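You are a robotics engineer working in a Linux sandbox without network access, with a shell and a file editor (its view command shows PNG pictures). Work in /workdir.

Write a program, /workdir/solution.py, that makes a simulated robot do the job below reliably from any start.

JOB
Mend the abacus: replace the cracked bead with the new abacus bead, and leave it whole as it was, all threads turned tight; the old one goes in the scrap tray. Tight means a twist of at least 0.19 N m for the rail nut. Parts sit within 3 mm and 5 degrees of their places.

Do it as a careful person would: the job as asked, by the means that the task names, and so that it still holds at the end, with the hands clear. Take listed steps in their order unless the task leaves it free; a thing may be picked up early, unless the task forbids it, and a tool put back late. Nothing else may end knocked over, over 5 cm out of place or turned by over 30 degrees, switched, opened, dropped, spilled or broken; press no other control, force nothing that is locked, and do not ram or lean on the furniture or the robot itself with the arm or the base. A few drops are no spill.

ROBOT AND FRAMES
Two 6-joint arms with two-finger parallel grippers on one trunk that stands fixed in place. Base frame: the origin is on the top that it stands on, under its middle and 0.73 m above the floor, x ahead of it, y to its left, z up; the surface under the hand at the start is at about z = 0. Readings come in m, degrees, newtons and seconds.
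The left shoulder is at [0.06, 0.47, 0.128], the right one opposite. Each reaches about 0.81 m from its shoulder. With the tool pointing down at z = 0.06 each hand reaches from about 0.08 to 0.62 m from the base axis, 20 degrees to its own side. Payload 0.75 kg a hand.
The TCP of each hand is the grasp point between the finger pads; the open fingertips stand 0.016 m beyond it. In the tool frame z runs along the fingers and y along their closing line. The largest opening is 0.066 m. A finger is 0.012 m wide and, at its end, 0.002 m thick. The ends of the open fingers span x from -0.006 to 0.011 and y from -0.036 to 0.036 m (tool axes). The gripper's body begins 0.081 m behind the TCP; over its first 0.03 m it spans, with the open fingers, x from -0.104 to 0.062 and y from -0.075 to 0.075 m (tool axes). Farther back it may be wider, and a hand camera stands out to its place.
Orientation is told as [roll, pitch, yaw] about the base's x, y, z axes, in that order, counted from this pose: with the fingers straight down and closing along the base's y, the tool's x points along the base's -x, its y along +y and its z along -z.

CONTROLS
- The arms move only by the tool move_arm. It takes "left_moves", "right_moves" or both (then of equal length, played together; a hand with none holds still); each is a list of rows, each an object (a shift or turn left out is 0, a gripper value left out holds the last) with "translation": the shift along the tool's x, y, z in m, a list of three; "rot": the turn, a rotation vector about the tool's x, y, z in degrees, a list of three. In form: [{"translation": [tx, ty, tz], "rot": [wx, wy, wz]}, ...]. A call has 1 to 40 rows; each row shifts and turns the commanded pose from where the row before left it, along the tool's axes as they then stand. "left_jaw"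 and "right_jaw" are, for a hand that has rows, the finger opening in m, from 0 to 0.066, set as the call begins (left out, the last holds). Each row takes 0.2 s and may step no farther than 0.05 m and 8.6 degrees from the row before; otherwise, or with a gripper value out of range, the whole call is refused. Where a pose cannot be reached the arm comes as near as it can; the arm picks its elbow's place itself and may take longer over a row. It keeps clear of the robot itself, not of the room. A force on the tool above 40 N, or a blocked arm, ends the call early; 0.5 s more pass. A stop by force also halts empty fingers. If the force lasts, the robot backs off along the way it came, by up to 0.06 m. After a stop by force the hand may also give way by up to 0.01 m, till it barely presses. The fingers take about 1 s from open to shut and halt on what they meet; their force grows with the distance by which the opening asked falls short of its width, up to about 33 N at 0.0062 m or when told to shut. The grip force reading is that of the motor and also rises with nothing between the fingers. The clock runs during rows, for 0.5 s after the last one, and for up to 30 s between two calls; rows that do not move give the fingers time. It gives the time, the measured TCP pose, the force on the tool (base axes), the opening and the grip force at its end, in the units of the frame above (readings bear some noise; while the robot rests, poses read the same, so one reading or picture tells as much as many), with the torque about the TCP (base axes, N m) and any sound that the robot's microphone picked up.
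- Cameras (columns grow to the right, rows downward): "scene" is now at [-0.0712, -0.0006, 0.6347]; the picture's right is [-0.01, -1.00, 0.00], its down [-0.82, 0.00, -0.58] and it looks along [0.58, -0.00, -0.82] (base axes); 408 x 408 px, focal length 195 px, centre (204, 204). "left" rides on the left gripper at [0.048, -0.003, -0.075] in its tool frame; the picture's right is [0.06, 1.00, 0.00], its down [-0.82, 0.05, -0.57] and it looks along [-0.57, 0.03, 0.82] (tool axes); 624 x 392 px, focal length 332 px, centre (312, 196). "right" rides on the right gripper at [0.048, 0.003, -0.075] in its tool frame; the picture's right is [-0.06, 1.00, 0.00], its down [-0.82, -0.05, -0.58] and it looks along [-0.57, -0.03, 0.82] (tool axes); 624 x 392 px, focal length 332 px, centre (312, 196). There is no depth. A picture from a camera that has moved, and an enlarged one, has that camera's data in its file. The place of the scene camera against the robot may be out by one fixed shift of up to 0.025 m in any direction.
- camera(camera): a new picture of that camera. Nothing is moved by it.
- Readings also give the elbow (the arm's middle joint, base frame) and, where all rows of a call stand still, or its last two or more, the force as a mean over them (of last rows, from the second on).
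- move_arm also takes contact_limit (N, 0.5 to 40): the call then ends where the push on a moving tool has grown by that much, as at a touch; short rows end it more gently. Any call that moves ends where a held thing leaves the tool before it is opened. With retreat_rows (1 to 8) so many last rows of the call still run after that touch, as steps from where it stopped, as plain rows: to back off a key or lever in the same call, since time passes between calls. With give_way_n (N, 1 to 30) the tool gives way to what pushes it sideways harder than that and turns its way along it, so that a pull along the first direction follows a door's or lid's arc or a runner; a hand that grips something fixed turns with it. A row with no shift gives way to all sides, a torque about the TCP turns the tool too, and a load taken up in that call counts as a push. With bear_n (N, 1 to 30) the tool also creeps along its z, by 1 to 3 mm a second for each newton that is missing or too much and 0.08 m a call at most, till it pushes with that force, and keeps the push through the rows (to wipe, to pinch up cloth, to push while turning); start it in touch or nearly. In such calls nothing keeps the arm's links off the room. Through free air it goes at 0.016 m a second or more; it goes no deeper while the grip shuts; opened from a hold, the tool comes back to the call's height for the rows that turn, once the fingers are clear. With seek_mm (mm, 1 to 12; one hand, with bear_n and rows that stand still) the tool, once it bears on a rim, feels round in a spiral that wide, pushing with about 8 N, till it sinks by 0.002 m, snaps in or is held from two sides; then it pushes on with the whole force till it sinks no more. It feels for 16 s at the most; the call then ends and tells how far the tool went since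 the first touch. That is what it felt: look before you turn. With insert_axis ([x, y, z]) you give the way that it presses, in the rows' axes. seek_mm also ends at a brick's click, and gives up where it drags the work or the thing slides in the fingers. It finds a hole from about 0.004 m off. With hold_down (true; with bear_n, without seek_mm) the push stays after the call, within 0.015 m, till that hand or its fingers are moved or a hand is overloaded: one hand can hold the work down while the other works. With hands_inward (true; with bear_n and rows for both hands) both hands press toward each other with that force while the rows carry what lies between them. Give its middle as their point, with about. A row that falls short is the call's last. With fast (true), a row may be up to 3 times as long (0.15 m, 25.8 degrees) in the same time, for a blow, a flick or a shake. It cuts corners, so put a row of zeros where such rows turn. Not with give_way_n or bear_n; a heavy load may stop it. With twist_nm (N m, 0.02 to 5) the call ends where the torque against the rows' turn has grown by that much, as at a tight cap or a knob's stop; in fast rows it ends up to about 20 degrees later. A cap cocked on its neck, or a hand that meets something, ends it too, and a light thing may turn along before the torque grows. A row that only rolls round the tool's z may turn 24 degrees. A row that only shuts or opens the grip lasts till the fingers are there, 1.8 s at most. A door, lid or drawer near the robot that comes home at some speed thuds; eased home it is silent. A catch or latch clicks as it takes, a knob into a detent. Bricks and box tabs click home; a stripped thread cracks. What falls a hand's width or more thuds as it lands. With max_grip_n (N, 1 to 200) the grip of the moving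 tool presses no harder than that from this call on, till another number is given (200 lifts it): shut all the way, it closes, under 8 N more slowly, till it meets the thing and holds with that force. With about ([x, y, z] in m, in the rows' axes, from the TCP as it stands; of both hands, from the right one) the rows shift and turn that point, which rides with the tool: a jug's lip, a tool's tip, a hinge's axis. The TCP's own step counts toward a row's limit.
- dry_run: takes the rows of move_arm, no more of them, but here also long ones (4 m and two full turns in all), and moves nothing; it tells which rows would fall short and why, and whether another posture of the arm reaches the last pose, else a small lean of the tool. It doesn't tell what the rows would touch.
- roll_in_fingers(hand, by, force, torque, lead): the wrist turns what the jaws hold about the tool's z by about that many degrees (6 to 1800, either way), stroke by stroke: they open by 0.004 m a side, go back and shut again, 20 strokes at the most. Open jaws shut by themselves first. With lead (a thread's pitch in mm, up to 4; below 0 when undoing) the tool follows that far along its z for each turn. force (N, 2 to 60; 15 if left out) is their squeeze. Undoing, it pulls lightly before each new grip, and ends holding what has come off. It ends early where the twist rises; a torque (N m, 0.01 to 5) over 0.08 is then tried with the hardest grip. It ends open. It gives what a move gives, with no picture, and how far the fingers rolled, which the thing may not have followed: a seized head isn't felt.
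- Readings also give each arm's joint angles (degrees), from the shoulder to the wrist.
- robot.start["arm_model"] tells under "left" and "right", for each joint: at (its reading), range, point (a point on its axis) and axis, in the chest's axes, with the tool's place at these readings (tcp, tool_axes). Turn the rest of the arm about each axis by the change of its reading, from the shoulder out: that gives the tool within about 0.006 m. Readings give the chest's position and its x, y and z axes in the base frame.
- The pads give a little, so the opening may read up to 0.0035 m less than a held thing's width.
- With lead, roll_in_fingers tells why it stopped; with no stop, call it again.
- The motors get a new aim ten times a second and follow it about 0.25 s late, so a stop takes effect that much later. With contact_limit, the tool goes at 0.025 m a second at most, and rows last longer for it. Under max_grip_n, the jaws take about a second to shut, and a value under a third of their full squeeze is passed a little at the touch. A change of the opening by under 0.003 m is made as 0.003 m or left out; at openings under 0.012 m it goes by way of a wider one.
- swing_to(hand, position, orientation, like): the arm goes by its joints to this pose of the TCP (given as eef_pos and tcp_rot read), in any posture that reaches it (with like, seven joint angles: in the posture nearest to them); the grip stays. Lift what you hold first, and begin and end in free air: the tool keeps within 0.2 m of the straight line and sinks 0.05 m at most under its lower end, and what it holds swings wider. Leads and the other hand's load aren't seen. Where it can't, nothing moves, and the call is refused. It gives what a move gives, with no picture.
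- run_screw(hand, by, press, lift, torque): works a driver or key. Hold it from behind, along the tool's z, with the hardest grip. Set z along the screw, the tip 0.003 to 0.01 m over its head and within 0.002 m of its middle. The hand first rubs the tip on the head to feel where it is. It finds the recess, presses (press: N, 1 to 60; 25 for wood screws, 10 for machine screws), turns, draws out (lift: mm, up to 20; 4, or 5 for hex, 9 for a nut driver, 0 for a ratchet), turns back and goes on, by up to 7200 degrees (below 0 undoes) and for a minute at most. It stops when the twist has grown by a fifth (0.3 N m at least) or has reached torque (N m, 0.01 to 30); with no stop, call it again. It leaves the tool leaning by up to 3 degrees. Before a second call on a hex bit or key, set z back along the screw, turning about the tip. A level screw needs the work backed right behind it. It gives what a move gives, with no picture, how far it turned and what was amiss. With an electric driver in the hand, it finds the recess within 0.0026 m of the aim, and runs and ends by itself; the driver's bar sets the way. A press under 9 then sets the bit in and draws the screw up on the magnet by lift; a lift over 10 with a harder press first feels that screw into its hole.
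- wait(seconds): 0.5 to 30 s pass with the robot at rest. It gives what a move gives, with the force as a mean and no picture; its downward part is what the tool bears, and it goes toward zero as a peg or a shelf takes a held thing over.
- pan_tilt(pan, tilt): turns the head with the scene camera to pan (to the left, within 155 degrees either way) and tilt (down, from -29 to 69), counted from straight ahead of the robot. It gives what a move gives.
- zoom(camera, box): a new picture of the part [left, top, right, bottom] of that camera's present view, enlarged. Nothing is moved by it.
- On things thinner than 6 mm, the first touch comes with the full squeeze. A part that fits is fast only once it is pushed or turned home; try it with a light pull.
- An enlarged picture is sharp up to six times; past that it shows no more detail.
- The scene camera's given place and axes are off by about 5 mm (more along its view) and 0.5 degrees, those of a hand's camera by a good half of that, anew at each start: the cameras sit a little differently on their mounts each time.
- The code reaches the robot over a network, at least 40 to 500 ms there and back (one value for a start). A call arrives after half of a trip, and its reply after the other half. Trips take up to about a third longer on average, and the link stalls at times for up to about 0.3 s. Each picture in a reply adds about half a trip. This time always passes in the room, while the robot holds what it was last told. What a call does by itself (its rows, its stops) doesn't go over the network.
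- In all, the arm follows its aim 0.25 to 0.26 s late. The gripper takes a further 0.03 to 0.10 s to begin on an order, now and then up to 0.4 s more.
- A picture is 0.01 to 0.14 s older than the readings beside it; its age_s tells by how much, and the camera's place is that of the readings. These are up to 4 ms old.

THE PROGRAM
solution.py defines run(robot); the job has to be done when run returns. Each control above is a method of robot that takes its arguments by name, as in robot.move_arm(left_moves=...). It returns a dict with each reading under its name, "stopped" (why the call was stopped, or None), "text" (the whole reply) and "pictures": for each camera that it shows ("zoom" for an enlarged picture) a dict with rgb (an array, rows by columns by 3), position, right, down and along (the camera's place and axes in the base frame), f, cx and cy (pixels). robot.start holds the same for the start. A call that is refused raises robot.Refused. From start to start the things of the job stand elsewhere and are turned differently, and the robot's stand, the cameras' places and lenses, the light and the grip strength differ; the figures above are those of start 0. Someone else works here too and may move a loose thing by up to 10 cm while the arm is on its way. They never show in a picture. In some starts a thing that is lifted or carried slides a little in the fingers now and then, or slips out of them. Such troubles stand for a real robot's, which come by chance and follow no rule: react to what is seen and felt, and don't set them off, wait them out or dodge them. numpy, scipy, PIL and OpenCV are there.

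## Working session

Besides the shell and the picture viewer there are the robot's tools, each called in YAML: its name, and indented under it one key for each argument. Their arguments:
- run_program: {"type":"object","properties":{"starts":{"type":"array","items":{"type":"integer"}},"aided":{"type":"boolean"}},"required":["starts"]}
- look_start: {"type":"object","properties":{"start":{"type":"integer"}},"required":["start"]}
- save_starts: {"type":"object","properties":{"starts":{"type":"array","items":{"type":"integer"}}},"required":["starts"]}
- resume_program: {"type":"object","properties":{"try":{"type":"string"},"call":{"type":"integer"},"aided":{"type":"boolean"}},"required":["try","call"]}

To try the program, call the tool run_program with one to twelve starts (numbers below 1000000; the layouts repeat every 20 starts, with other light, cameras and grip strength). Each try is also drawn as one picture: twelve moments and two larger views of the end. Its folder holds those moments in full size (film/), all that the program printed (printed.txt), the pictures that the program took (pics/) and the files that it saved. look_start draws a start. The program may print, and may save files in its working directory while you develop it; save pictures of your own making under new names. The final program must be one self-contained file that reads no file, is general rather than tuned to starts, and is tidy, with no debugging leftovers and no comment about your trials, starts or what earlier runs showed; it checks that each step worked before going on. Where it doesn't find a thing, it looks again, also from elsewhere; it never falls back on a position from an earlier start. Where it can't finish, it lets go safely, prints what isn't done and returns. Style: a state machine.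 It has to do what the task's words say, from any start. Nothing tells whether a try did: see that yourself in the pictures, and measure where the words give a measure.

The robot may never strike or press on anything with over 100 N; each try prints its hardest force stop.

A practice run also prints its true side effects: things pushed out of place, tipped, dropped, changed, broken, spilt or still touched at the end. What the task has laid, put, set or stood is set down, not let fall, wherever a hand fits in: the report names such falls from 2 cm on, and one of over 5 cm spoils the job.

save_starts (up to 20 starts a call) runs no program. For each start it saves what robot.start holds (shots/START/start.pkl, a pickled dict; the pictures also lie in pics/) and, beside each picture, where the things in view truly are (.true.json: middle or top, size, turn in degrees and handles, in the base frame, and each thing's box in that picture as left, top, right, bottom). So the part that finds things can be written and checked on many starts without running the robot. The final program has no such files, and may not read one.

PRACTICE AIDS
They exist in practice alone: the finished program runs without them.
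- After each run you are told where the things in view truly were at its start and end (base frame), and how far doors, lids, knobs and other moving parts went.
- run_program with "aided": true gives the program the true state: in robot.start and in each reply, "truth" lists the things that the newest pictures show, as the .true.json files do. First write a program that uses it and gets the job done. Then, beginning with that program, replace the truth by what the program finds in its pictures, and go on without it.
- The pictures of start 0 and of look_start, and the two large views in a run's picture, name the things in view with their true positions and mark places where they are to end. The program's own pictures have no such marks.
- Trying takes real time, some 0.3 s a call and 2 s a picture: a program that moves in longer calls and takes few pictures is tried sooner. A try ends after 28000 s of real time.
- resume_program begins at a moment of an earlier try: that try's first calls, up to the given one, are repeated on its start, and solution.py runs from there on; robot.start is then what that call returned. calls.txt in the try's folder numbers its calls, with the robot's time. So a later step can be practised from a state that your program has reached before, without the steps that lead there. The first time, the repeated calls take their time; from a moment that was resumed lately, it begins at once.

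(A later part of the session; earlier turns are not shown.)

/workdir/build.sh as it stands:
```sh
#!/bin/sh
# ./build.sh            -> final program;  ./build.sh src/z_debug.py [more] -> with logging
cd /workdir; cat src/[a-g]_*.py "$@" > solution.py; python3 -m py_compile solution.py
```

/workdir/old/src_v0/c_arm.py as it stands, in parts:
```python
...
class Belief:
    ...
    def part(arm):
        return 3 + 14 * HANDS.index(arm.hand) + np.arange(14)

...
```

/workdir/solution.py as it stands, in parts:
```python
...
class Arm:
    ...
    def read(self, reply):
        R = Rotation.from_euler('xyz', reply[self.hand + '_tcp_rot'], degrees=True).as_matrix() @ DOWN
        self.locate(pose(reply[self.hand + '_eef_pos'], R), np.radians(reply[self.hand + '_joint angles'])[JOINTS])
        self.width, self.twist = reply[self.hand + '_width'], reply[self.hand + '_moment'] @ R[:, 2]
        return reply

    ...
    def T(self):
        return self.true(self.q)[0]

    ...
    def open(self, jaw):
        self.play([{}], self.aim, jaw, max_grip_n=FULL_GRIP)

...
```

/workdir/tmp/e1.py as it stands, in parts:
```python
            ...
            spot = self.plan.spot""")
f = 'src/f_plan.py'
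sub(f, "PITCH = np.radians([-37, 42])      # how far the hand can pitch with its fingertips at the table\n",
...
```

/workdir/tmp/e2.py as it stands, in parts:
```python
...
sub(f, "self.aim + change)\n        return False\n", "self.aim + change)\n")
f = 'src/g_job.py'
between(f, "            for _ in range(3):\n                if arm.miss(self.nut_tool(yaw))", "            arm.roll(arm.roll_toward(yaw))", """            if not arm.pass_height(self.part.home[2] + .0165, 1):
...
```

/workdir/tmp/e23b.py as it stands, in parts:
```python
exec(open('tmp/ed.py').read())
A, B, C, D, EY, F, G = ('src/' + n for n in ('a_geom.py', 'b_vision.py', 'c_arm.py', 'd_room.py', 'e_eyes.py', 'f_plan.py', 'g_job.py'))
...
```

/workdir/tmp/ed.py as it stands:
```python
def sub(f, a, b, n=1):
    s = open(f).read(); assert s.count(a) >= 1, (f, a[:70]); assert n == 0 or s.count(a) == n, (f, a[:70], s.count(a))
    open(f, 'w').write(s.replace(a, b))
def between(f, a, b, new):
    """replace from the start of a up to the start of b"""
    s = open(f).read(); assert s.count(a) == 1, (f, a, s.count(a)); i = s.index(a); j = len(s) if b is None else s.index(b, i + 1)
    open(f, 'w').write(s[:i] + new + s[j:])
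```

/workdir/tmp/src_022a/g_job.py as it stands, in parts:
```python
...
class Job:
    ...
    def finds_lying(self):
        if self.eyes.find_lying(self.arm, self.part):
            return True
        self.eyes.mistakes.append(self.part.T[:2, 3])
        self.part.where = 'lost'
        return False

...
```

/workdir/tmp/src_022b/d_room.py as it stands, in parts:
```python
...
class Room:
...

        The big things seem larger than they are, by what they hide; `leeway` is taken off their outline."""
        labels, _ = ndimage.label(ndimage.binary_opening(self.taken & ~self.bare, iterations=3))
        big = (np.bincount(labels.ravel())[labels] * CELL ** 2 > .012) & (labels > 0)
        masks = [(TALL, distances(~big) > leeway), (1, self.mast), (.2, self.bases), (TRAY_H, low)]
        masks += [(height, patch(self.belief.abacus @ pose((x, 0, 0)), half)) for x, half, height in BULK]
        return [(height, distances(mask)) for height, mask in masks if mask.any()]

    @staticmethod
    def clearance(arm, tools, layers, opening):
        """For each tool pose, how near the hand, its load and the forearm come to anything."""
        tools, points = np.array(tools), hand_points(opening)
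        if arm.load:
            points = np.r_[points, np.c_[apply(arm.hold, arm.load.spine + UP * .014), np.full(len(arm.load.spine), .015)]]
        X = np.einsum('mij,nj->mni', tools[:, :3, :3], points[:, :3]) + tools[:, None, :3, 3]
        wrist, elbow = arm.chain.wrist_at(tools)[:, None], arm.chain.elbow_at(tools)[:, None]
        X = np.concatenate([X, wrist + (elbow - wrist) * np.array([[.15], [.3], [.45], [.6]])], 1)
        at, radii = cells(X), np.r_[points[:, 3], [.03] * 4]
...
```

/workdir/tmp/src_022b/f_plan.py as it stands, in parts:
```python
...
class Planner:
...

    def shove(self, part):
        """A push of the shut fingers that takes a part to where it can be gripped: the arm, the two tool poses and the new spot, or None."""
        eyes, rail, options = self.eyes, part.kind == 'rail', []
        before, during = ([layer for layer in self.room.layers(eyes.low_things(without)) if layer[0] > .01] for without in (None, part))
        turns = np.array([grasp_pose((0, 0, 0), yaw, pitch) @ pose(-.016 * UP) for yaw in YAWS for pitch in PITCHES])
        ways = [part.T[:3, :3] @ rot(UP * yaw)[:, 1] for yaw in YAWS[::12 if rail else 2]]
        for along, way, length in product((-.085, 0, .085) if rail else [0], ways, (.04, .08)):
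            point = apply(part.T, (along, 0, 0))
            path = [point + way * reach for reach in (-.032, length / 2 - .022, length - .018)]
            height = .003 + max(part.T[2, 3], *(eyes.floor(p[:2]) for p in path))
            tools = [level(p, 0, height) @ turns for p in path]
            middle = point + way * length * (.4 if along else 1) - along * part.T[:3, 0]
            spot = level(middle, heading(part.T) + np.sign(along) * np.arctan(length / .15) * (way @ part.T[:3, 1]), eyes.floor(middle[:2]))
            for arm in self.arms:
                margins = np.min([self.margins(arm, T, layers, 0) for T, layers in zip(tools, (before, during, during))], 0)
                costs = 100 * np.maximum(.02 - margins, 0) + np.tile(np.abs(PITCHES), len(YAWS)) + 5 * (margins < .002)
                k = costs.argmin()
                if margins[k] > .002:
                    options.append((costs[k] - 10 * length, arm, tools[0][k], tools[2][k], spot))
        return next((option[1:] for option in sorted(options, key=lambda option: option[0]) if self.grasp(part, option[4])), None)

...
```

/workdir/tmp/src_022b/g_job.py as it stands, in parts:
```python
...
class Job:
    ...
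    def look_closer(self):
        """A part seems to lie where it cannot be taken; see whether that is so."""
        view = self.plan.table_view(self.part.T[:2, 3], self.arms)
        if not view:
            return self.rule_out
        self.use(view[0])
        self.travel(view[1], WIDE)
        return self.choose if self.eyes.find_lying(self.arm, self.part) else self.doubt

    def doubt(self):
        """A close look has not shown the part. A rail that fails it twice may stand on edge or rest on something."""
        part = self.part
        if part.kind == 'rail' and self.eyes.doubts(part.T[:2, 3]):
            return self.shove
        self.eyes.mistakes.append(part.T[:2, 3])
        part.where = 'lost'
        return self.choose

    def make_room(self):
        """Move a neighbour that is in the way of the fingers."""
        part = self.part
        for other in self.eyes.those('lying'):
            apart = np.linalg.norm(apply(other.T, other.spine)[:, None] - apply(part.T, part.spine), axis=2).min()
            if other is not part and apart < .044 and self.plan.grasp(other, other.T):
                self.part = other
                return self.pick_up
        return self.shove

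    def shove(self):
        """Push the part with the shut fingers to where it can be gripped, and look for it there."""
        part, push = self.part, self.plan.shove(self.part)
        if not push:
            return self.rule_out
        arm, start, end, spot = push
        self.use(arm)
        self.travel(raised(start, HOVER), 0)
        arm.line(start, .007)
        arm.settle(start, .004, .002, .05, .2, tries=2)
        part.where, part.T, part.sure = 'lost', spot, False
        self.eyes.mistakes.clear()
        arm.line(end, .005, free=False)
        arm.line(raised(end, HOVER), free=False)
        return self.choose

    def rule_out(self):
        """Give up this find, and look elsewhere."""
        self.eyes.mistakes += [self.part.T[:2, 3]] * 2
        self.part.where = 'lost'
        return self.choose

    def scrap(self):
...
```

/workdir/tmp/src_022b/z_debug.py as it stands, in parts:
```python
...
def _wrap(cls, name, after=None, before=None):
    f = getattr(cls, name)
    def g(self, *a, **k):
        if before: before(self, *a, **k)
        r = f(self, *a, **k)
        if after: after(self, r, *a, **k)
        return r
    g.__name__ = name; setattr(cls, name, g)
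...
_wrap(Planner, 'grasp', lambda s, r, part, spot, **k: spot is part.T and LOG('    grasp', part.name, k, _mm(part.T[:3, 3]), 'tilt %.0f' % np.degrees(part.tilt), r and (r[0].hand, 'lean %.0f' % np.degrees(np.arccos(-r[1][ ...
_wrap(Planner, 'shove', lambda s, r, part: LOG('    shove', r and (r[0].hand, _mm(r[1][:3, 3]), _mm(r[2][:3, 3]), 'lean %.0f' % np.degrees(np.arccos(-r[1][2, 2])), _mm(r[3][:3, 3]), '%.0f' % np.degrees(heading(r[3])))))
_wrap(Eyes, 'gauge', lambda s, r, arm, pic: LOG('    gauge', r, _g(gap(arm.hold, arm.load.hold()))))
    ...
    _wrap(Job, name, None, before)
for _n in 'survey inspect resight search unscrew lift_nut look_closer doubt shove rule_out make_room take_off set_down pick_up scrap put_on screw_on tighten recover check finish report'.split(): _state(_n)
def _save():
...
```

```bash
cd /workdir; python3 - <<'E'
exec(open('tmp/ed.py').read())
between('src/f_plan.py', '    def shove(self, part):', '    @staticmethod\n    def landings', '')
g='src/g_job.py'
between(g, '    def shove(self):', '    def rule_out(self):', '')
between(g, '    def doubt(self):', '    def make_room(self):', '''    def doubt(self):
        """A close look has not shown the part; search again."""
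        self.eyes.mistakes.append(self.part.T[:2, 3])
        self.part.where = 'lost'
        return self.choose

''')
sub(g, '        return self.shove\n', '        return self.rule_out\n')
sub(g, '''        self.eyes.mistakes += [self.part.T[:2, 3]] * 2
        self.part.where = 'lost'
        return self.choose
''', '''        self.eyes.mistakes.append(self.part.T[:2, 3])
        return self.doubt
''')
z='src/z_debug.py'
s=open(z).read()
s='\n'.join(l for l in s.split('\n') if not l.startswith("_wrap(Planner, 'shove'")).replace('doubt shove rule_out','doubt rule_out')
open(z,'w').write(s)
E
grep -n shove src/*.py; ./build.sh src/z_debug.py; python3 -m py_compile solution.py && echo ok; cat src/b_vision.py src/d_room.py
```

```text
ok


# ---------------------------------------------------------------- shapes
TABLE, DARK, WOOD, BEAD, BRASS, KNURL, FLANK, STEEL, CANE, GREY, HOLE, PLAIN = range(12)
TINT = np.array([[125, 148, 125], [55, 46, 42], [185, 145, 95], [140, 75, 28], [165, 118, 25], [110, 85, 20], [150, 105, 25],
                 [130, 125, 122], [150, 130, 80], [115, 108, 105], [20, 15, 10], [0, 0, 0]], float)
KIND = np.array([0, 1, 2, 2, 2, 2, 2, 3, 3, 4, 1, 3])      # green, dark, warm, anything, not green

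# The abacus in its own axes: x runs along the rail, and the origin is on the table under its middle.
FRAME_X, FRAME_Y, POST_X, BOARD_Z, BEAM_Z = .1039, .01495, .088, .0077, .065
RAIL_Z, RAIL_H, BEAD_H, NUT_H = .149, .014, .017, .015
ROD_GAP, ROD_TOP, STUD_X, STUD_TOP = .034, .1582, .096, .174
RODS, TIERS = range(-2, 3), range(4)


class Shape:
    """Boxes and turned solids with upright axes, and the edges that they show."""

    def __init__(self):
        self.boxes, self.bands, self.lines, self.rings = [], [], [], []

    def box(self, a, b, material):
        lo, hi = np.minimum(a, b), np.maximum(a, b)
        self.boxes.append([*lo, *hi, material])
        for k in range(3):
            for pick in ((0, 0), (0, 1), (1, 0), (1, 1)):
                p = np.where(np.insert(pick, k, 0), hi, lo)
                self.lines.append([p, np.where(np.arange(3) == k, hi, p)])
        return self

    def lathe(self, at, profile, materials):
        x, y, z = at
        for (r0, z0), (r1, z1), material in zip(profile, profile[1:], np.resize(materials, len(profile))):
            self.bands.append([x, y, r0, r1, z + z0, z + z1, material])
        self.rings += [[x, y, z + h, r] for r, h in profile if r > 0]
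        return self

    def spot(self, at, radius, material):
        return self.lathe(at, [(radius, 2e-5), (0, 2e-5)], material)

    def bead(self, at, material=BEAD):
        self.lathe(at, [(0, 0), (.0068, 0), (.014, .0061), (.014, .0109), (.0068, BEAD_H), (0, BEAD_H)], material)
        return self.spot(np.add(at, (0, 0, BEAD_H)), .0035, HOLE)

    def cracked(self, at):
        return self.bead(at, GREY)

    def nut(self, at):
        profile = [(0, 0), (.008, 0), (.008, .003), (.0121, .005), (.0121, NUT_H), (0, NUT_H)]
        self.lathe(at, profile, [BRASS, KNURL, FLANK, KNURL, BRASS])
        return self.spot(np.add(at, (0, 0, NUT_H)), .0033, HOLE).spot(np.add(at, (0, 0, -4e-5)), .0038, HOLE)

    def rail(self, at):
        top, half = np.add(at, (0, 0, RAIL_H)), np.array([FRAME_X, FRAME_Y, 0])
        self.box(np.subtract(at, half), top + half, DARK)
        for rod in RODS:
            self.spot(top + (rod * ROD_GAP, 0, 0), .003, HOLE)
        for end in (-1, 1):
            self.spot(top + (end * STUD_X, 0, 0), .0034, HOLE)
        return self

    def stand(self):
        self.box((-.1396, -.0448, 0), (.1396, .0448, BOARD_Z), WOOD)
        for end in (-1, 1):
            self.box((end * FRAME_X, -FRAME_Y, BOARD_Z), (end * .1168, FRAME_Y, .057), WOOD)
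            for face in (-1, 1):
                self.box((end * .0821, face * FRAME_Y, BOARD_Z), (end * .1168, face * .0272, .057), WOOD)
                self.spot((end * .13, face * .034, BOARD_Z), .0035, PLAIN)
        return self

    def frame(self, parts):
        """The frame with its rods and studs, and the given parts at their places on it."""
        self.box((-POST_X, -FRAME_Y, BOARD_Z), (POST_X, FRAME_Y, .024), DARK)
        self.box((-POST_X, -.012, .053), (POST_X, .012, BEAM_Z), PLAIN)
        for end in (-1, 1):
            self.box((end * POST_X, -FRAME_Y, BOARD_Z), (end * FRAME_X, FRAME_Y, RAIL_Z), DARK)
            self.lathe((end * STUD_X, 0, 0), [(.003, RAIL_Z), (.003, STUD_TOP - .0015), (.00205, STUD_TOP), (0, STUD_TOP)], STEEL)
        for rod in RODS:
            self.lathe((rod * ROD_GAP, 0, 0), [(.00255, .024), (.00255, ROD_TOP - .0045), (.0013, ROD_TOP), (0, ROD_TOP)], CANE)
            self.bead((rod * ROD_GAP, 0, .024))
        for part in parts:
            getattr(self, part.kind)(part.home)
        return self

    def cast(self, eye, rays):
        """How far along each ray from the eye the shape is met, and the material there."""
        hits, materials = [np.full((len(rays), 1), np.inf)], [[TABLE]]
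        with np.errstate(divide='ignore', invalid='ignore'):
            if self.boxes:
                B = np.array(self.boxes)
                a, b = ((B[None, :, k:k + 3] - eye) / rays[:, None] for k in (0, 3))
                enter, leave = np.minimum(a, b).max(2), np.maximum(a, b).min(2)
                hits.append(np.where((enter < leave) & (enter > 0), enter, np.inf))
                materials.append(B[:, 6])
            if self.bands:
                B = np.array(self.bands)
                flat = B[:, 4] == B[:, 5]
                dx, dy, dz = rays.T[:, :, None]
                x, y, r0, r1, z0, z1, material = B[flat].T
                t = (z0 - eye[2]) / dz
                r = np.hypot(eye[0] - x + t * dx, eye[1] - y + t * dy)
                hits.append(np.where(((r - r0) * (r - r1) <= 0) & (t > 0), t, np.inf))
                materials.append(material)
                x, y, r0, r1, z0, z1, material = B[~flat].T
                slope = (r1 - r0) / (z1 - z0)
                ex, ey, er = eye[0] - x, eye[1] - y, r0 + slope * (eye[2] - z0)
                a = dx * dx + dy * dy - (slope * dz) ** 2
                b = ex * dx + ey * dy - er * slope * dz
                t = (-b - np.sqrt(b * b - a * (ex * ex + ey * ey - er * er))) / a
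                z = eye[2] + t * dz
                hits.append(np.where(((z - z0) * (z - z1) <= 0) & (t > 0), t, np.inf))
                materials.append(material)
        hits = np.hstack(hits)
        first = hits.argmin(1)
        return hits[np.arange(len(rays)), first], np.concatenate(materials).astype(int)[first]

    def outline(self, eye, step):
        """Points on edges and contours, about the angle `step` apart as seen from the eye, with their tangents."""
        lines, points, tangents = list(self.lines), [], []
        for x, y, r0, r1, z0, z1, _ in self.bands:
            away = np.hypot(eye[0] - x, eye[1] - y) + 1e-9
            c = 2 if z0 == z1 else (r0 + (r1 - r0) * (eye[2] - z0) / (z1 - z0)) / away
            if abs(c) < 1:
                for a in np.arctan2(eye[1] - y, eye[0] - x) + np.array([-1, 1]) * np.arccos(c):
                    lines.append([np.array([x + r * np.cos(a), y + r * np.sin(a), z]) for r, z in ((r0, z0), (r1, z1))])
        for a, b in lines:
            n = min(int(np.arccos(min(1, unit(a - eye) @ unit(b - eye))) / step / 1.5), 120)
            points.append(a + (b - a) * ((np.arange(n) + .5) / max(n, 1))[:, None])
            tangents.append(np.tile(unit(b - a), (n, 1)))
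        for x, y, z, r in self.rings:
            n = int(np.clip(6.3 * r / np.linalg.norm(eye - (x, y, z)) / step, 8, 120))
            a = np.arange(n) * 2 * np.pi / n
            points.append(np.c_[x + r * np.cos(a), y + r * np.sin(a), np.full(n, z)])
            tangents.append(np.c_[-np.sin(a), np.cos(a), 0 * a])
        return np.vstack(points), np.vstack(tangents)


# ---------------------------------------------------------------- pictures
FINGER_EDGES = np.array([[[7.50, 0, 18.74], [15.11, 16.42, -19.06]],
                         [[7.13, 0, 14.36], [-1.70, -.18, 13.94]],
                         [[-1.58, -.05, 13.19], [-22.75, 5.88, -44.33]]]) / 1000


def step(x, width):
    return 1 / (1 + np.exp(np.clip(-x / width, -30, 30)))


class Picture:
    """One picture with its lens; points are given in the camera's axes."""

    def __init__(self, shot, table=None):
        self.rgb = shot['rgb'].astype(np.float32)
        self.f, self.centre = shot['f'], np.array([shot['cx'], shot['cy']]) - .5
        U, _, V = np.linalg.svd(np.array([shot['right'], shot['down'], shot['along']]).T)
        self.told = pose(shot['position'], U @ V)
        self.size = np.array(self.rgb.shape[1::-1])
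        self.blind = np.zeros(self.rgb.shape[:2], np.uint8)
        self.table = self.table_colour() if table is None else table
        logs = np.log((cv2.GaussianBlur(self.rgb, (0, 0), 1) + 6) / (self.table + 6)).astype(np.float32)
        self.light, self.red, self.blue = logs[..., 1], logs[..., 0] - logs[..., 1], logs[..., 2] - logs[..., 1]
        self.green = step(.11 - self.red, .02) * step(self.light + 1, .1)
        self.scarlet = step(self.red - .65, .05) * step(self.blue + .15, .04) * step(self.light + self.red + .7, .1)
        warm = step(self.red - self.blue - .52, .06) * step(self.light + self.red + 1, .1) * step(-self.blue - .1, .04)
        other = (1 - self.green) * (1 - warm)
        dark = other * (1 - self.scarlet) * step(-.3 - self.light, .1)
        self.kinds = np.dstack([self.green + .6 * (other - dark), dark, warm, 0 * warm + .5, other * (1 - self.scarlet)])

    def table_colour(self):
        c = self.rgb[::4, ::4].reshape(-1, 3) + 1
        c = c[c[:, 1] > 60]
        red = np.log(c[:, 0] / c[:, 1])
        return np.median(c[red < np.percentile(red, 5) + .06], 0)

    def pixels(self, X):
        return self.f * X[..., :2] / np.maximum(X[..., 2:], 1e-3) + self.centre

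    def rays(self, u):
        u = np.asarray(u, float)
        return unit(np.concatenate([(u - self.centre) / self.f, np.ones_like(u[..., :1])], -1))

    def shows(self, u, margin=3):
        inside = ((u > margin) & (u < self.size - 1 - margin)).all(-1)
        k = np.clip(u, 0, self.size - 1).astype(int)
        return inside & (self.blind[k[..., 1], k[..., 0]] == 0)

    def colours(self, u):
        u = np.asarray(u, np.float32)
        return cv2.remap(self.rgb, u[..., 0], u[..., 1], cv2.INTER_LINEAR, borderMode=cv2.BORDER_REPLICATE)

    def hide_fingers(self, mount, width):
        (a0, a1), (b0, b1), (c0, c1) = FINGER_EDGES
        for side in (-1, 1):
            corners = np.array([a1, b0, b1, c1, c1 + (0, 0, -.015), (0, .09, -.06), (.03, .09, -.045), (.024, .02, -.036)])
            u = self.pixels(apply(inv(mount), (corners + (0, width / 2, 0)) * (1, side, 1)))
            cv2.fillPoly(self.blind, [np.round(u).astype(np.int32)], 1)
        self.blind = cv2.dilate(self.blind, np.ones((3, 3), np.uint8), iterations=int(self.f / 332 * 2 + 3))

    def edges(self, u, normals, contrast, reach):
        """Offsets along the normals to the edges that have the given colour steps (any step where that is zero)."""
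        offsets = np.arange(-reach - 3, reach + 3.1, .5)
        grid = u[:, None] + normals[:, None] * offsets[:, None]
        along = normals[:, None, ::-1] * (1, -1)
        profile = sum(self.colours(grid + k * along) for k in (-1, 0, 1)) / 3
        slope = ndimage.gaussian_filter1d(profile, 1.8, axis=1, order=1) * 2
        signed = np.abs(contrast).sum(1) > 0
        strength = np.where(signed[:, None], (slope * unit(contrast)[:, None]).sum(2), np.linalg.norm(slope, axis=2))
        before, middle, after = strength[:, 5:-7], strength[:, 6:-6], strength[:, 7:-5]
        peaks = np.where((middle >= before) & (middle > after), np.minimum(middle, 25 + .1 * middle), 0)
        at = np.arange(len(u)), (peaks * np.exp(-.7 * (offsets[6:-6] / reach) ** 2)).argmax(1)
        fine = .25 * (before[at] - after[at]) / (before[at] - 2 * middle[at] + after[at] - 1e-6)
        return offsets[6:-6][at[1]] + np.clip(fine, -.25, .25), peaks[at]


# ---------------------------------------------------------------- fitting shapes to pictures
def trace(bodies, eye, rays):
    """The nearest of the (shape, pose) bodies along each ray: distance, material and body."""
    hits = [shape.cast(apply(inv(T), eye), rays @ T[:3, :3]) for shape, T in bodies]
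    depth, material = np.array([h[0] for h in hits]), np.array([h[1] for h in hits])
    first = depth.argmin(0)
    at = first, np.arange(len(rays))
    return depth[at], material[at], first


def pixel_rates(pic, X, pivot, axes):
    """How the pixels of points X move as their body is nudged about the pivot along the given axes."""
    J = np.zeros((len(X), 2, 3))
    J[:, 0, 0] = J[:, 1, 1] = 1
    J[:, :, 2] = -X[:, :2] / X[:, 2:]
    J *= pic.f / X[:, 2, None, None]
    return np.concatenate([J @ axes, np.cross((X - pivot)[:, None], J) @ axes], 2)


class Fit:
    """The pose of a shape in a camera's axes, drawn from its picture and from a guess of known spread.

    The spread is told for shifts along and turns about the shape's own axes, the turns going about `pivot`."""

    def __init__(self, pic, shape, guess, spread, others=(), pivot=(0, 0, 0)):
        self.pic, self.shape, self.others = pic, shape, list(others)
        self.spread, self.pivot, self.axes = np.asarray(spread, float), apply(guess, pivot), guess[:3, :3]
        self.guess, self.T, self.offset = guess, guess, np.zeros(6)
        self.share, self.count, self.information = 0, 0, np.diag(self.spread ** -2)

    def set(self, offset):
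        self.offset = offset
        R = rot(self.axes @ offset[3:])
        self.T = pose(self.pivot - R @ self.pivot + self.axes @ offset[:3], R) @ self.guess

    def rates(self, X):
        return pixel_rates(self.pic, X, self.pivot + self.axes @ self.offset[:3], self.axes)

    def seen(self, u):
        return trace([(self.shape, self.T)] + self.others, np.zeros(3), self.pic.rays(u))

    def visible_edges(self, spacing):
        """Visible edge points in the shape's axes, their normals in the picture and the colour steps across them."""
        pic = self.pic
        points, tangents = self.shape.outline(inv(self.T)[:3, 3], spacing / pic.f)
        X = apply(self.T, points)
        u = pic.pixels(X)
        normals = unit(pic.pixels(apply(self.T, points + 1e-5 * tangents)) - u)[:, ::-1] * (1, -1)
        keep = np.flatnonzero(pic.shows(u) & (X[:, 2] > .02))
        depth, _, _ = self.seen(u[keep])
        keep = keep[depth > np.linalg.norm(X[keep], axis=1) - 2e-4]
        points, u, normals = points[keep], u[keep], normals[keep]
        (_, a, _), (_, b, _) = self.seen(u - 1.5 * normals), self.seen(u + 1.5 * normals)
        keep = (a != PLAIN) & (b != PLAIN) & (a != b)
        signed = (a != GREY) & (b != GREY) & ~np.isin([a, b], (BRASS, KNURL, FLANK)).all(0)
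        return points[keep], normals[keep], ((TINT[b] - TINT[a]) * signed[:, None])[keep]

    def search(self, scales=(10, 5, 2.5)):
        """Coarse stage: lay the shape's green, dark and warm regions over those of the picture."""
        pic, chance = self.pic, np.random.default_rng(0)
        cloud = np.diag(self.spread ** 2)
        for scale in scales:
            points, normals, _ = self.visible_edges(6)
            if len(points) < 12:
                break
            pick = chance.integers(len(points), size=500)
            u = pic.pixels(apply(self.T, points[pick])) + normals[pick] * scale * chance.choice([-1.5, -.8, .8, 1.5], (500, 1))
            depth, material, body = self.seen(u)
            depth = np.where(np.isfinite(depth), depth, np.linalg.norm(apply(self.T, points[pick]), axis=1))
            keep = (body == 0) & pic.shows(u)
            if keep.sum() < 20:
                break
            u, kind = u[keep], KIND[material[keep]]
            J = self.rates(pic.rays(u) * depth[keep, None]).astype(np.float32)
            maps = cv2.GaussianBlur(np.where(pic.blind[..., None], .5, pic.kinds).astype(np.float32), (0, 0), scale * .4)
            maps[[0, -1]] = maps[:, [0, -1]] = .5
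            best = np.zeros(6)
            for _ in range(3):
                tries = chance.multivariate_normal(best, cloud, 1500)
                tries[0] = best
                v = np.clip(u[..., None] + J @ tries.T.astype(np.float32) + .5, 0, pic.size[:, None] - 1).astype(int)
                score = maps[v[:, 1], v[:, 0], kind[:, None]].mean(0) - .003 * (((self.offset + tries) / self.spread) ** 2).sum(1)
                elite = tries[np.argsort(-score)[:50]]
                best, cloud = elite[:8].mean(0), 1.5 * np.cov(elite.T)
            self.set(self.offset + best)
            cloud = 2 * cloud + np.diag((.03 * self.spread) ** 2)
        return self

    def refine(self, reaches=(5, 3, 2)):
        """Fine stage: pull the shape's edges onto those of the picture."""
        pic = self.pic
        for reach in reaches:
            points, normals, contrast = self.visible_edges(4)
            if len(points) < 12:
                self.share = self.count = 0
                break
            u = pic.pixels(apply(self.T, points))
            offsets, strength = pic.edges(u, normals, contrast, reach)
            found, trust = u + normals * offsets[:, None], np.clip((strength - 2) / 8, 0, 1)
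            for _ in range(6):
                X = apply(self.T, points)
                miss = ((found - pic.pixels(X)) * normals).sum(1)
                J = (self.rates(X) * normals[..., None]).sum(1)
                weight = trust / (1 + (miss / (.25 * reach)) ** 2)
                self.information = (J.T * weight) @ J + np.diag(self.spread ** -2)
                self.set(self.offset + np.linalg.solve(self.information, (J.T * weight) @ miss - self.offset / self.spread ** 2))
            good = (np.abs(miss) < 1.2) & (trust > .1)
            self.share, self.count = good.mean(), good.sum()
        return self

    def likeness(self):
        """How well the picture has the shape's colours just inside its edges."""
        points, normals, _ = self.visible_edges(4)
        u = self.pic.pixels(apply(self.T, np.r_[points, points])) + 5 * np.r_[normals, -normals]
        _, material, body = self.seen(u)
        keep = (body == 0) & (material != TABLE) & (material != HOLE) & self.pic.shows(u)
        x, y = u[keep].round().astype(int).T
        return self.pic.kinds[y, x, KIND[np.where(material == DARK, GREY, material)[keep]]].mean() if keep.any() else 0


def fit_mount(nominal, pictures, opening):
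    """The camera's true pose on the hand, from the edges of the fingers in its pictures."""
    spread = np.array([.002] * 3 + [.005] * 3)
    a, b = FINGER_EDGES[:, 0, None], FINGER_EDGES[:, 1, None]
    points = (a + (b - a) * np.linspace(.1, .9, 14)[:, None]).reshape(-1, 3)
    tangents = np.repeat(b - a, 14, 1).reshape(-1, 3)
    offset = np.zeros(6)
    for reach in (22, 12, 6, 3, 3):
        rows = []
        T = inv(nudged(nominal, offset))
        for pic in pictures:
            for side in (-1, 1):
                place = lambda P: apply(T, (P + (0, opening / 2, 0)) * (1, side, 1))
                X = place(points)
                u = pic.pixels(X)
                normals = unit(pic.pixels(place(points + 1e-3 * tangents)) - u)[:, ::-1] * (1, -1)
                normals *= np.sign(((u - pic.pixels(place(np.array([0, .006, -.005])))) * normals).sum(1))[:, None]
                miss, strength = pic.edges(u, normals, np.ones((len(u), 3)), reach)
                J = -(pixel_rates(pic, X, np.zeros(3), T[:3, :3]) * normals[..., None]).sum(1)
                rows.append(np.c_[J, miss, strength > 12][pic.shows(u)])
        rows = np.vstack(rows)
        J, miss, trust = rows[:, :6], rows[:, 6], rows[:, 7]
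        change = np.zeros(6)
        for k in range(12):
            weight = 4 * trust / (1 + ((miss - J @ change) / max(.5, reach * .7 ** k)) ** 2)
            change = np.linalg.solve((J.T * weight) @ J + np.diag(spread ** -2), (J.T * weight) @ miss - offset / spread ** 2)
        offset += change
    return nudged(nominal, offset)


# ---------------------------------------------------------------- the table from above
CELL = .002
XY = np.array([-.06, -.56]) + CELL * np.stack(np.meshgrid(np.arange(380), np.arange(560), indexing='ij'), -1)
BOARD = np.array([.141, .046])
BULK = [(0, BOARD, .008), (0, (.107, .016), .178), (-.1, (.019, .028), .057), (.1, (.019, .028), .057)]      # middle, half size, height
TRAY, TRAY_FLOOR, TRAY_H = np.array([.052, .042]), .004, .026
TALL = .28      # the height given to any big thing on the table


def cells(X):
    k = np.clip(np.round((X[..., :2] - XY[0, 0]) / CELL).astype(int), 0, np.array(XY.shape[:2]) - 1)
    return k[..., 0], k[..., 1]


def patch(T, half, xy=XY):
    return (np.abs((xy - T[:2, 3]) @ T[:2, :2]) <= half).all(-1)


def distances(mask):
    return cv2.distanceTransform((~mask).astype(np.uint8), cv2.DIST_L2, 5) * CELL


class TopView:
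    """What a picture shows of a level plane, cell by cell; the (shape, pose) bodies hide what lies behind them."""

    def __init__(self, pic, eye, bodies, height=0):
        X = apply(inv(eye), np.dstack([XY, np.full(XY.shape[:2], height)]))
        u = pic.pixels(X).astype(np.float32)
        self.height, self.seen = height, pic.shows(u) & (X[..., 2] > .02)
        if bodies:
            depth = trace([(shape, inv(eye) @ T) for shape, T in bodies], np.zeros(3), unit(X[self.seen]))[0]
            self.seen[self.seen] = depth > np.linalg.norm(X[self.seen], axis=1)
        self.green, self.scarlet, self.light, self.red, self.blue = (
            cv2.remap(m, u[..., 0], u[..., 1], cv2.INTER_LINEAR) for m in (pic.green, pic.scarlet, pic.light, pic.red, pic.blue))

    def match(self, thing, half, rim, yaws, least):
        """(score, pose) wherever a disc or a rectangle of `thing` cells lies amid a rim of others, the best first."""
        signs = ((2 * thing - 1) * self.seen).astype(np.float32)
        n = int((np.linalg.norm(half) + rim[1]) / CELL) + 1
        grid = CELL * np.stack(np.meshgrid(np.arange(-n, n + 1), np.arange(-n, n + 1), indexing='ij'), -1)
        scores = []
        for yaw in yaws:
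            out = np.linalg.norm(grid, axis=2) - half if np.isscalar(half) else (np.abs(grid @ rot(UP * yaw)[:2, :2]) - half).max(2)
            inside, around = out <= 0, (out > rim[0]) & (out <= rim[1])
            scores.append(cv2.filter2D(signs, -1, (inside / inside.sum() - around / around.sum()) / 2, borderType=cv2.BORDER_CONSTANT))
        best, found = np.max(scores, 0), []
        while best.max() > least:
            at = np.unravel_index(best.argmax(), best.shape)
            near = np.linalg.norm(XY - XY[at], axis=2) < np.max(half) + .008
            weights = np.clip(best - best[at] + .05, 0, None) * near
            middle = np.tensordot(weights, XY, 2) / weights.sum()
            found.append((best[at], level(middle, yaws[np.argmax([score[at] for score in scores])])))
            best[near] = 0
        return found

    def parts(self, kind):
        """Level poses wherever something has the colour and the size of such a part, the likeliest first."""
        other = (1 - self.green) * (1 - self.scarlet)
        if kind == 'rail':
            return [T for _, T in self.match(other * (self.blue > -.2), (FRAME_X, FRAME_Y - .002), (.012, .022), np.radians(np.arange(0, 180, 4)), .68)]
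        brass = (-self.blue > 1.45 * self.red) & (self.blue < -.33)
        colour = {'nut': brass, 'bead': (self.red > .45) & (self.blue < -.22) & ~brass,
                  'cracked': (np.abs(self.red - .19) < .08) & (np.abs(self.blue + .04) < .15) & (np.abs(self.light + .8) < .75)}[kind]
        around = cv2.blur((self.seen * (1 - other)).astype(np.float32), (29, 29))
        found = [T for _, T in self.match(other * colour, .011, (.009, .016), [0], .45)]
        return [T for T in found if around[cells(T[:3, 3])] > .08]

    def trays(self):
        return [T for _, T in self.match(self.scarlet, TRAY - .002, (.006, .02), np.radians(np.arange(0, 180, 6)), .6)]


def hand_points(opening):
    """Points on the gripper's body, its camera and its fingers, in the tool's axes, each with a radius."""
    points = [(x, y, -.081, 0) for x in np.linspace(-.104, .062, 8) for y in np.linspace(-.075, .075, 7)]
    points += [(x, y, -.063, 0) for x in (.04, .066) for y in (-.02, .02)]
    points += [(0, 0, -.14, .05), (0, 0, -.2, .04)]
    for share in (0, .25, .5, .75):
        y, z = opening / 2 + .003 + .035 * share, .016 - .09 * share
        points += [(x, side * y, z, 0) for x in (-.003 - .03 * share, .009 + .02 * share) for side in (-1, 1)]
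    return np.array(points)


class Room:
    """What stands on the table, as layers of known height, and how much room that leaves an arm."""

    def __init__(self, belief, shoulders):
        self.belief = belief
        self.bare, self.taken = np.zeros((2, *XY.shape[:2]), bool)
        self.span = np.min([np.linalg.norm(XY - shoulder[:2], axis=2) for shoulder in shoulders], 0)
        self.mast, self.bases = np.linalg.norm(XY, axis=2) < .045, self.span < .1
        self.in_reach = (distances(self.mast | self.bases) > .025) & (self.span < .7)

    def note(self, view):
        self.bare |= ndimage.binary_opening(view.seen & (view.green > .5), iterations=3)
        self.taken |= view.seen & (view.green <= .5) & (view.scarlet < .5)

    def layers(self, low, leeway=0):
        """Height and distance map of the big things, the robot, the abacus, and the given mask of low things.

        The big things seem larger than they are, by what they hide; `leeway` is taken off their outline."""
        labels, _ = ndimage.label(ndimage.binary_opening(self.taken & ~self.bare, iterations=3))
        big = (np.bincount(labels.ravel())[labels] * CELL ** 2 > .012) & (labels > 0)
        masks = [(TALL, distances(~big) > leeway), (1, self.mast), (.2, self.bases), (TRAY_H, low)]
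        masks += [(height, patch(self.belief.abacus @ pose((x, 0, 0)), half)) for x, half, height in BULK]
        return [(height, distances(mask)) for height, mask in masks if mask.any()]

    @staticmethod
    def clearance(arm, tools, layers, opening):
        """For each tool pose, how near the hand, its load and the forearm come to anything."""
        tools, points = np.array(tools), hand_points(opening)
        if arm.load:
            points = np.r_[points, np.c_[apply(arm.hold, arm.load.spine + UP * .014), np.full(len(arm.load.spine), .015)]]
        X = np.einsum('mij,nj->mni', tools[:, :3, :3], points[:, :3]) + tools[:, None, :3, 3]
        wrist, elbow = arm.chain.wrist_at(tools)[:, None], arm.chain.elbow_at(tools)[:, None]
        X = np.concatenate([X, wrist + (elbow - wrist) * np.array([[.15], [.3], [.45], [.6]])], 1)
        at, radii = cells(X), np.r_[points[:, 3], [.03] * 4]
        return np.min([(np.hypot(away[at], np.maximum(X[..., 2] - height, 0)) - radii).min(1) for height, away in layers], 0)
```

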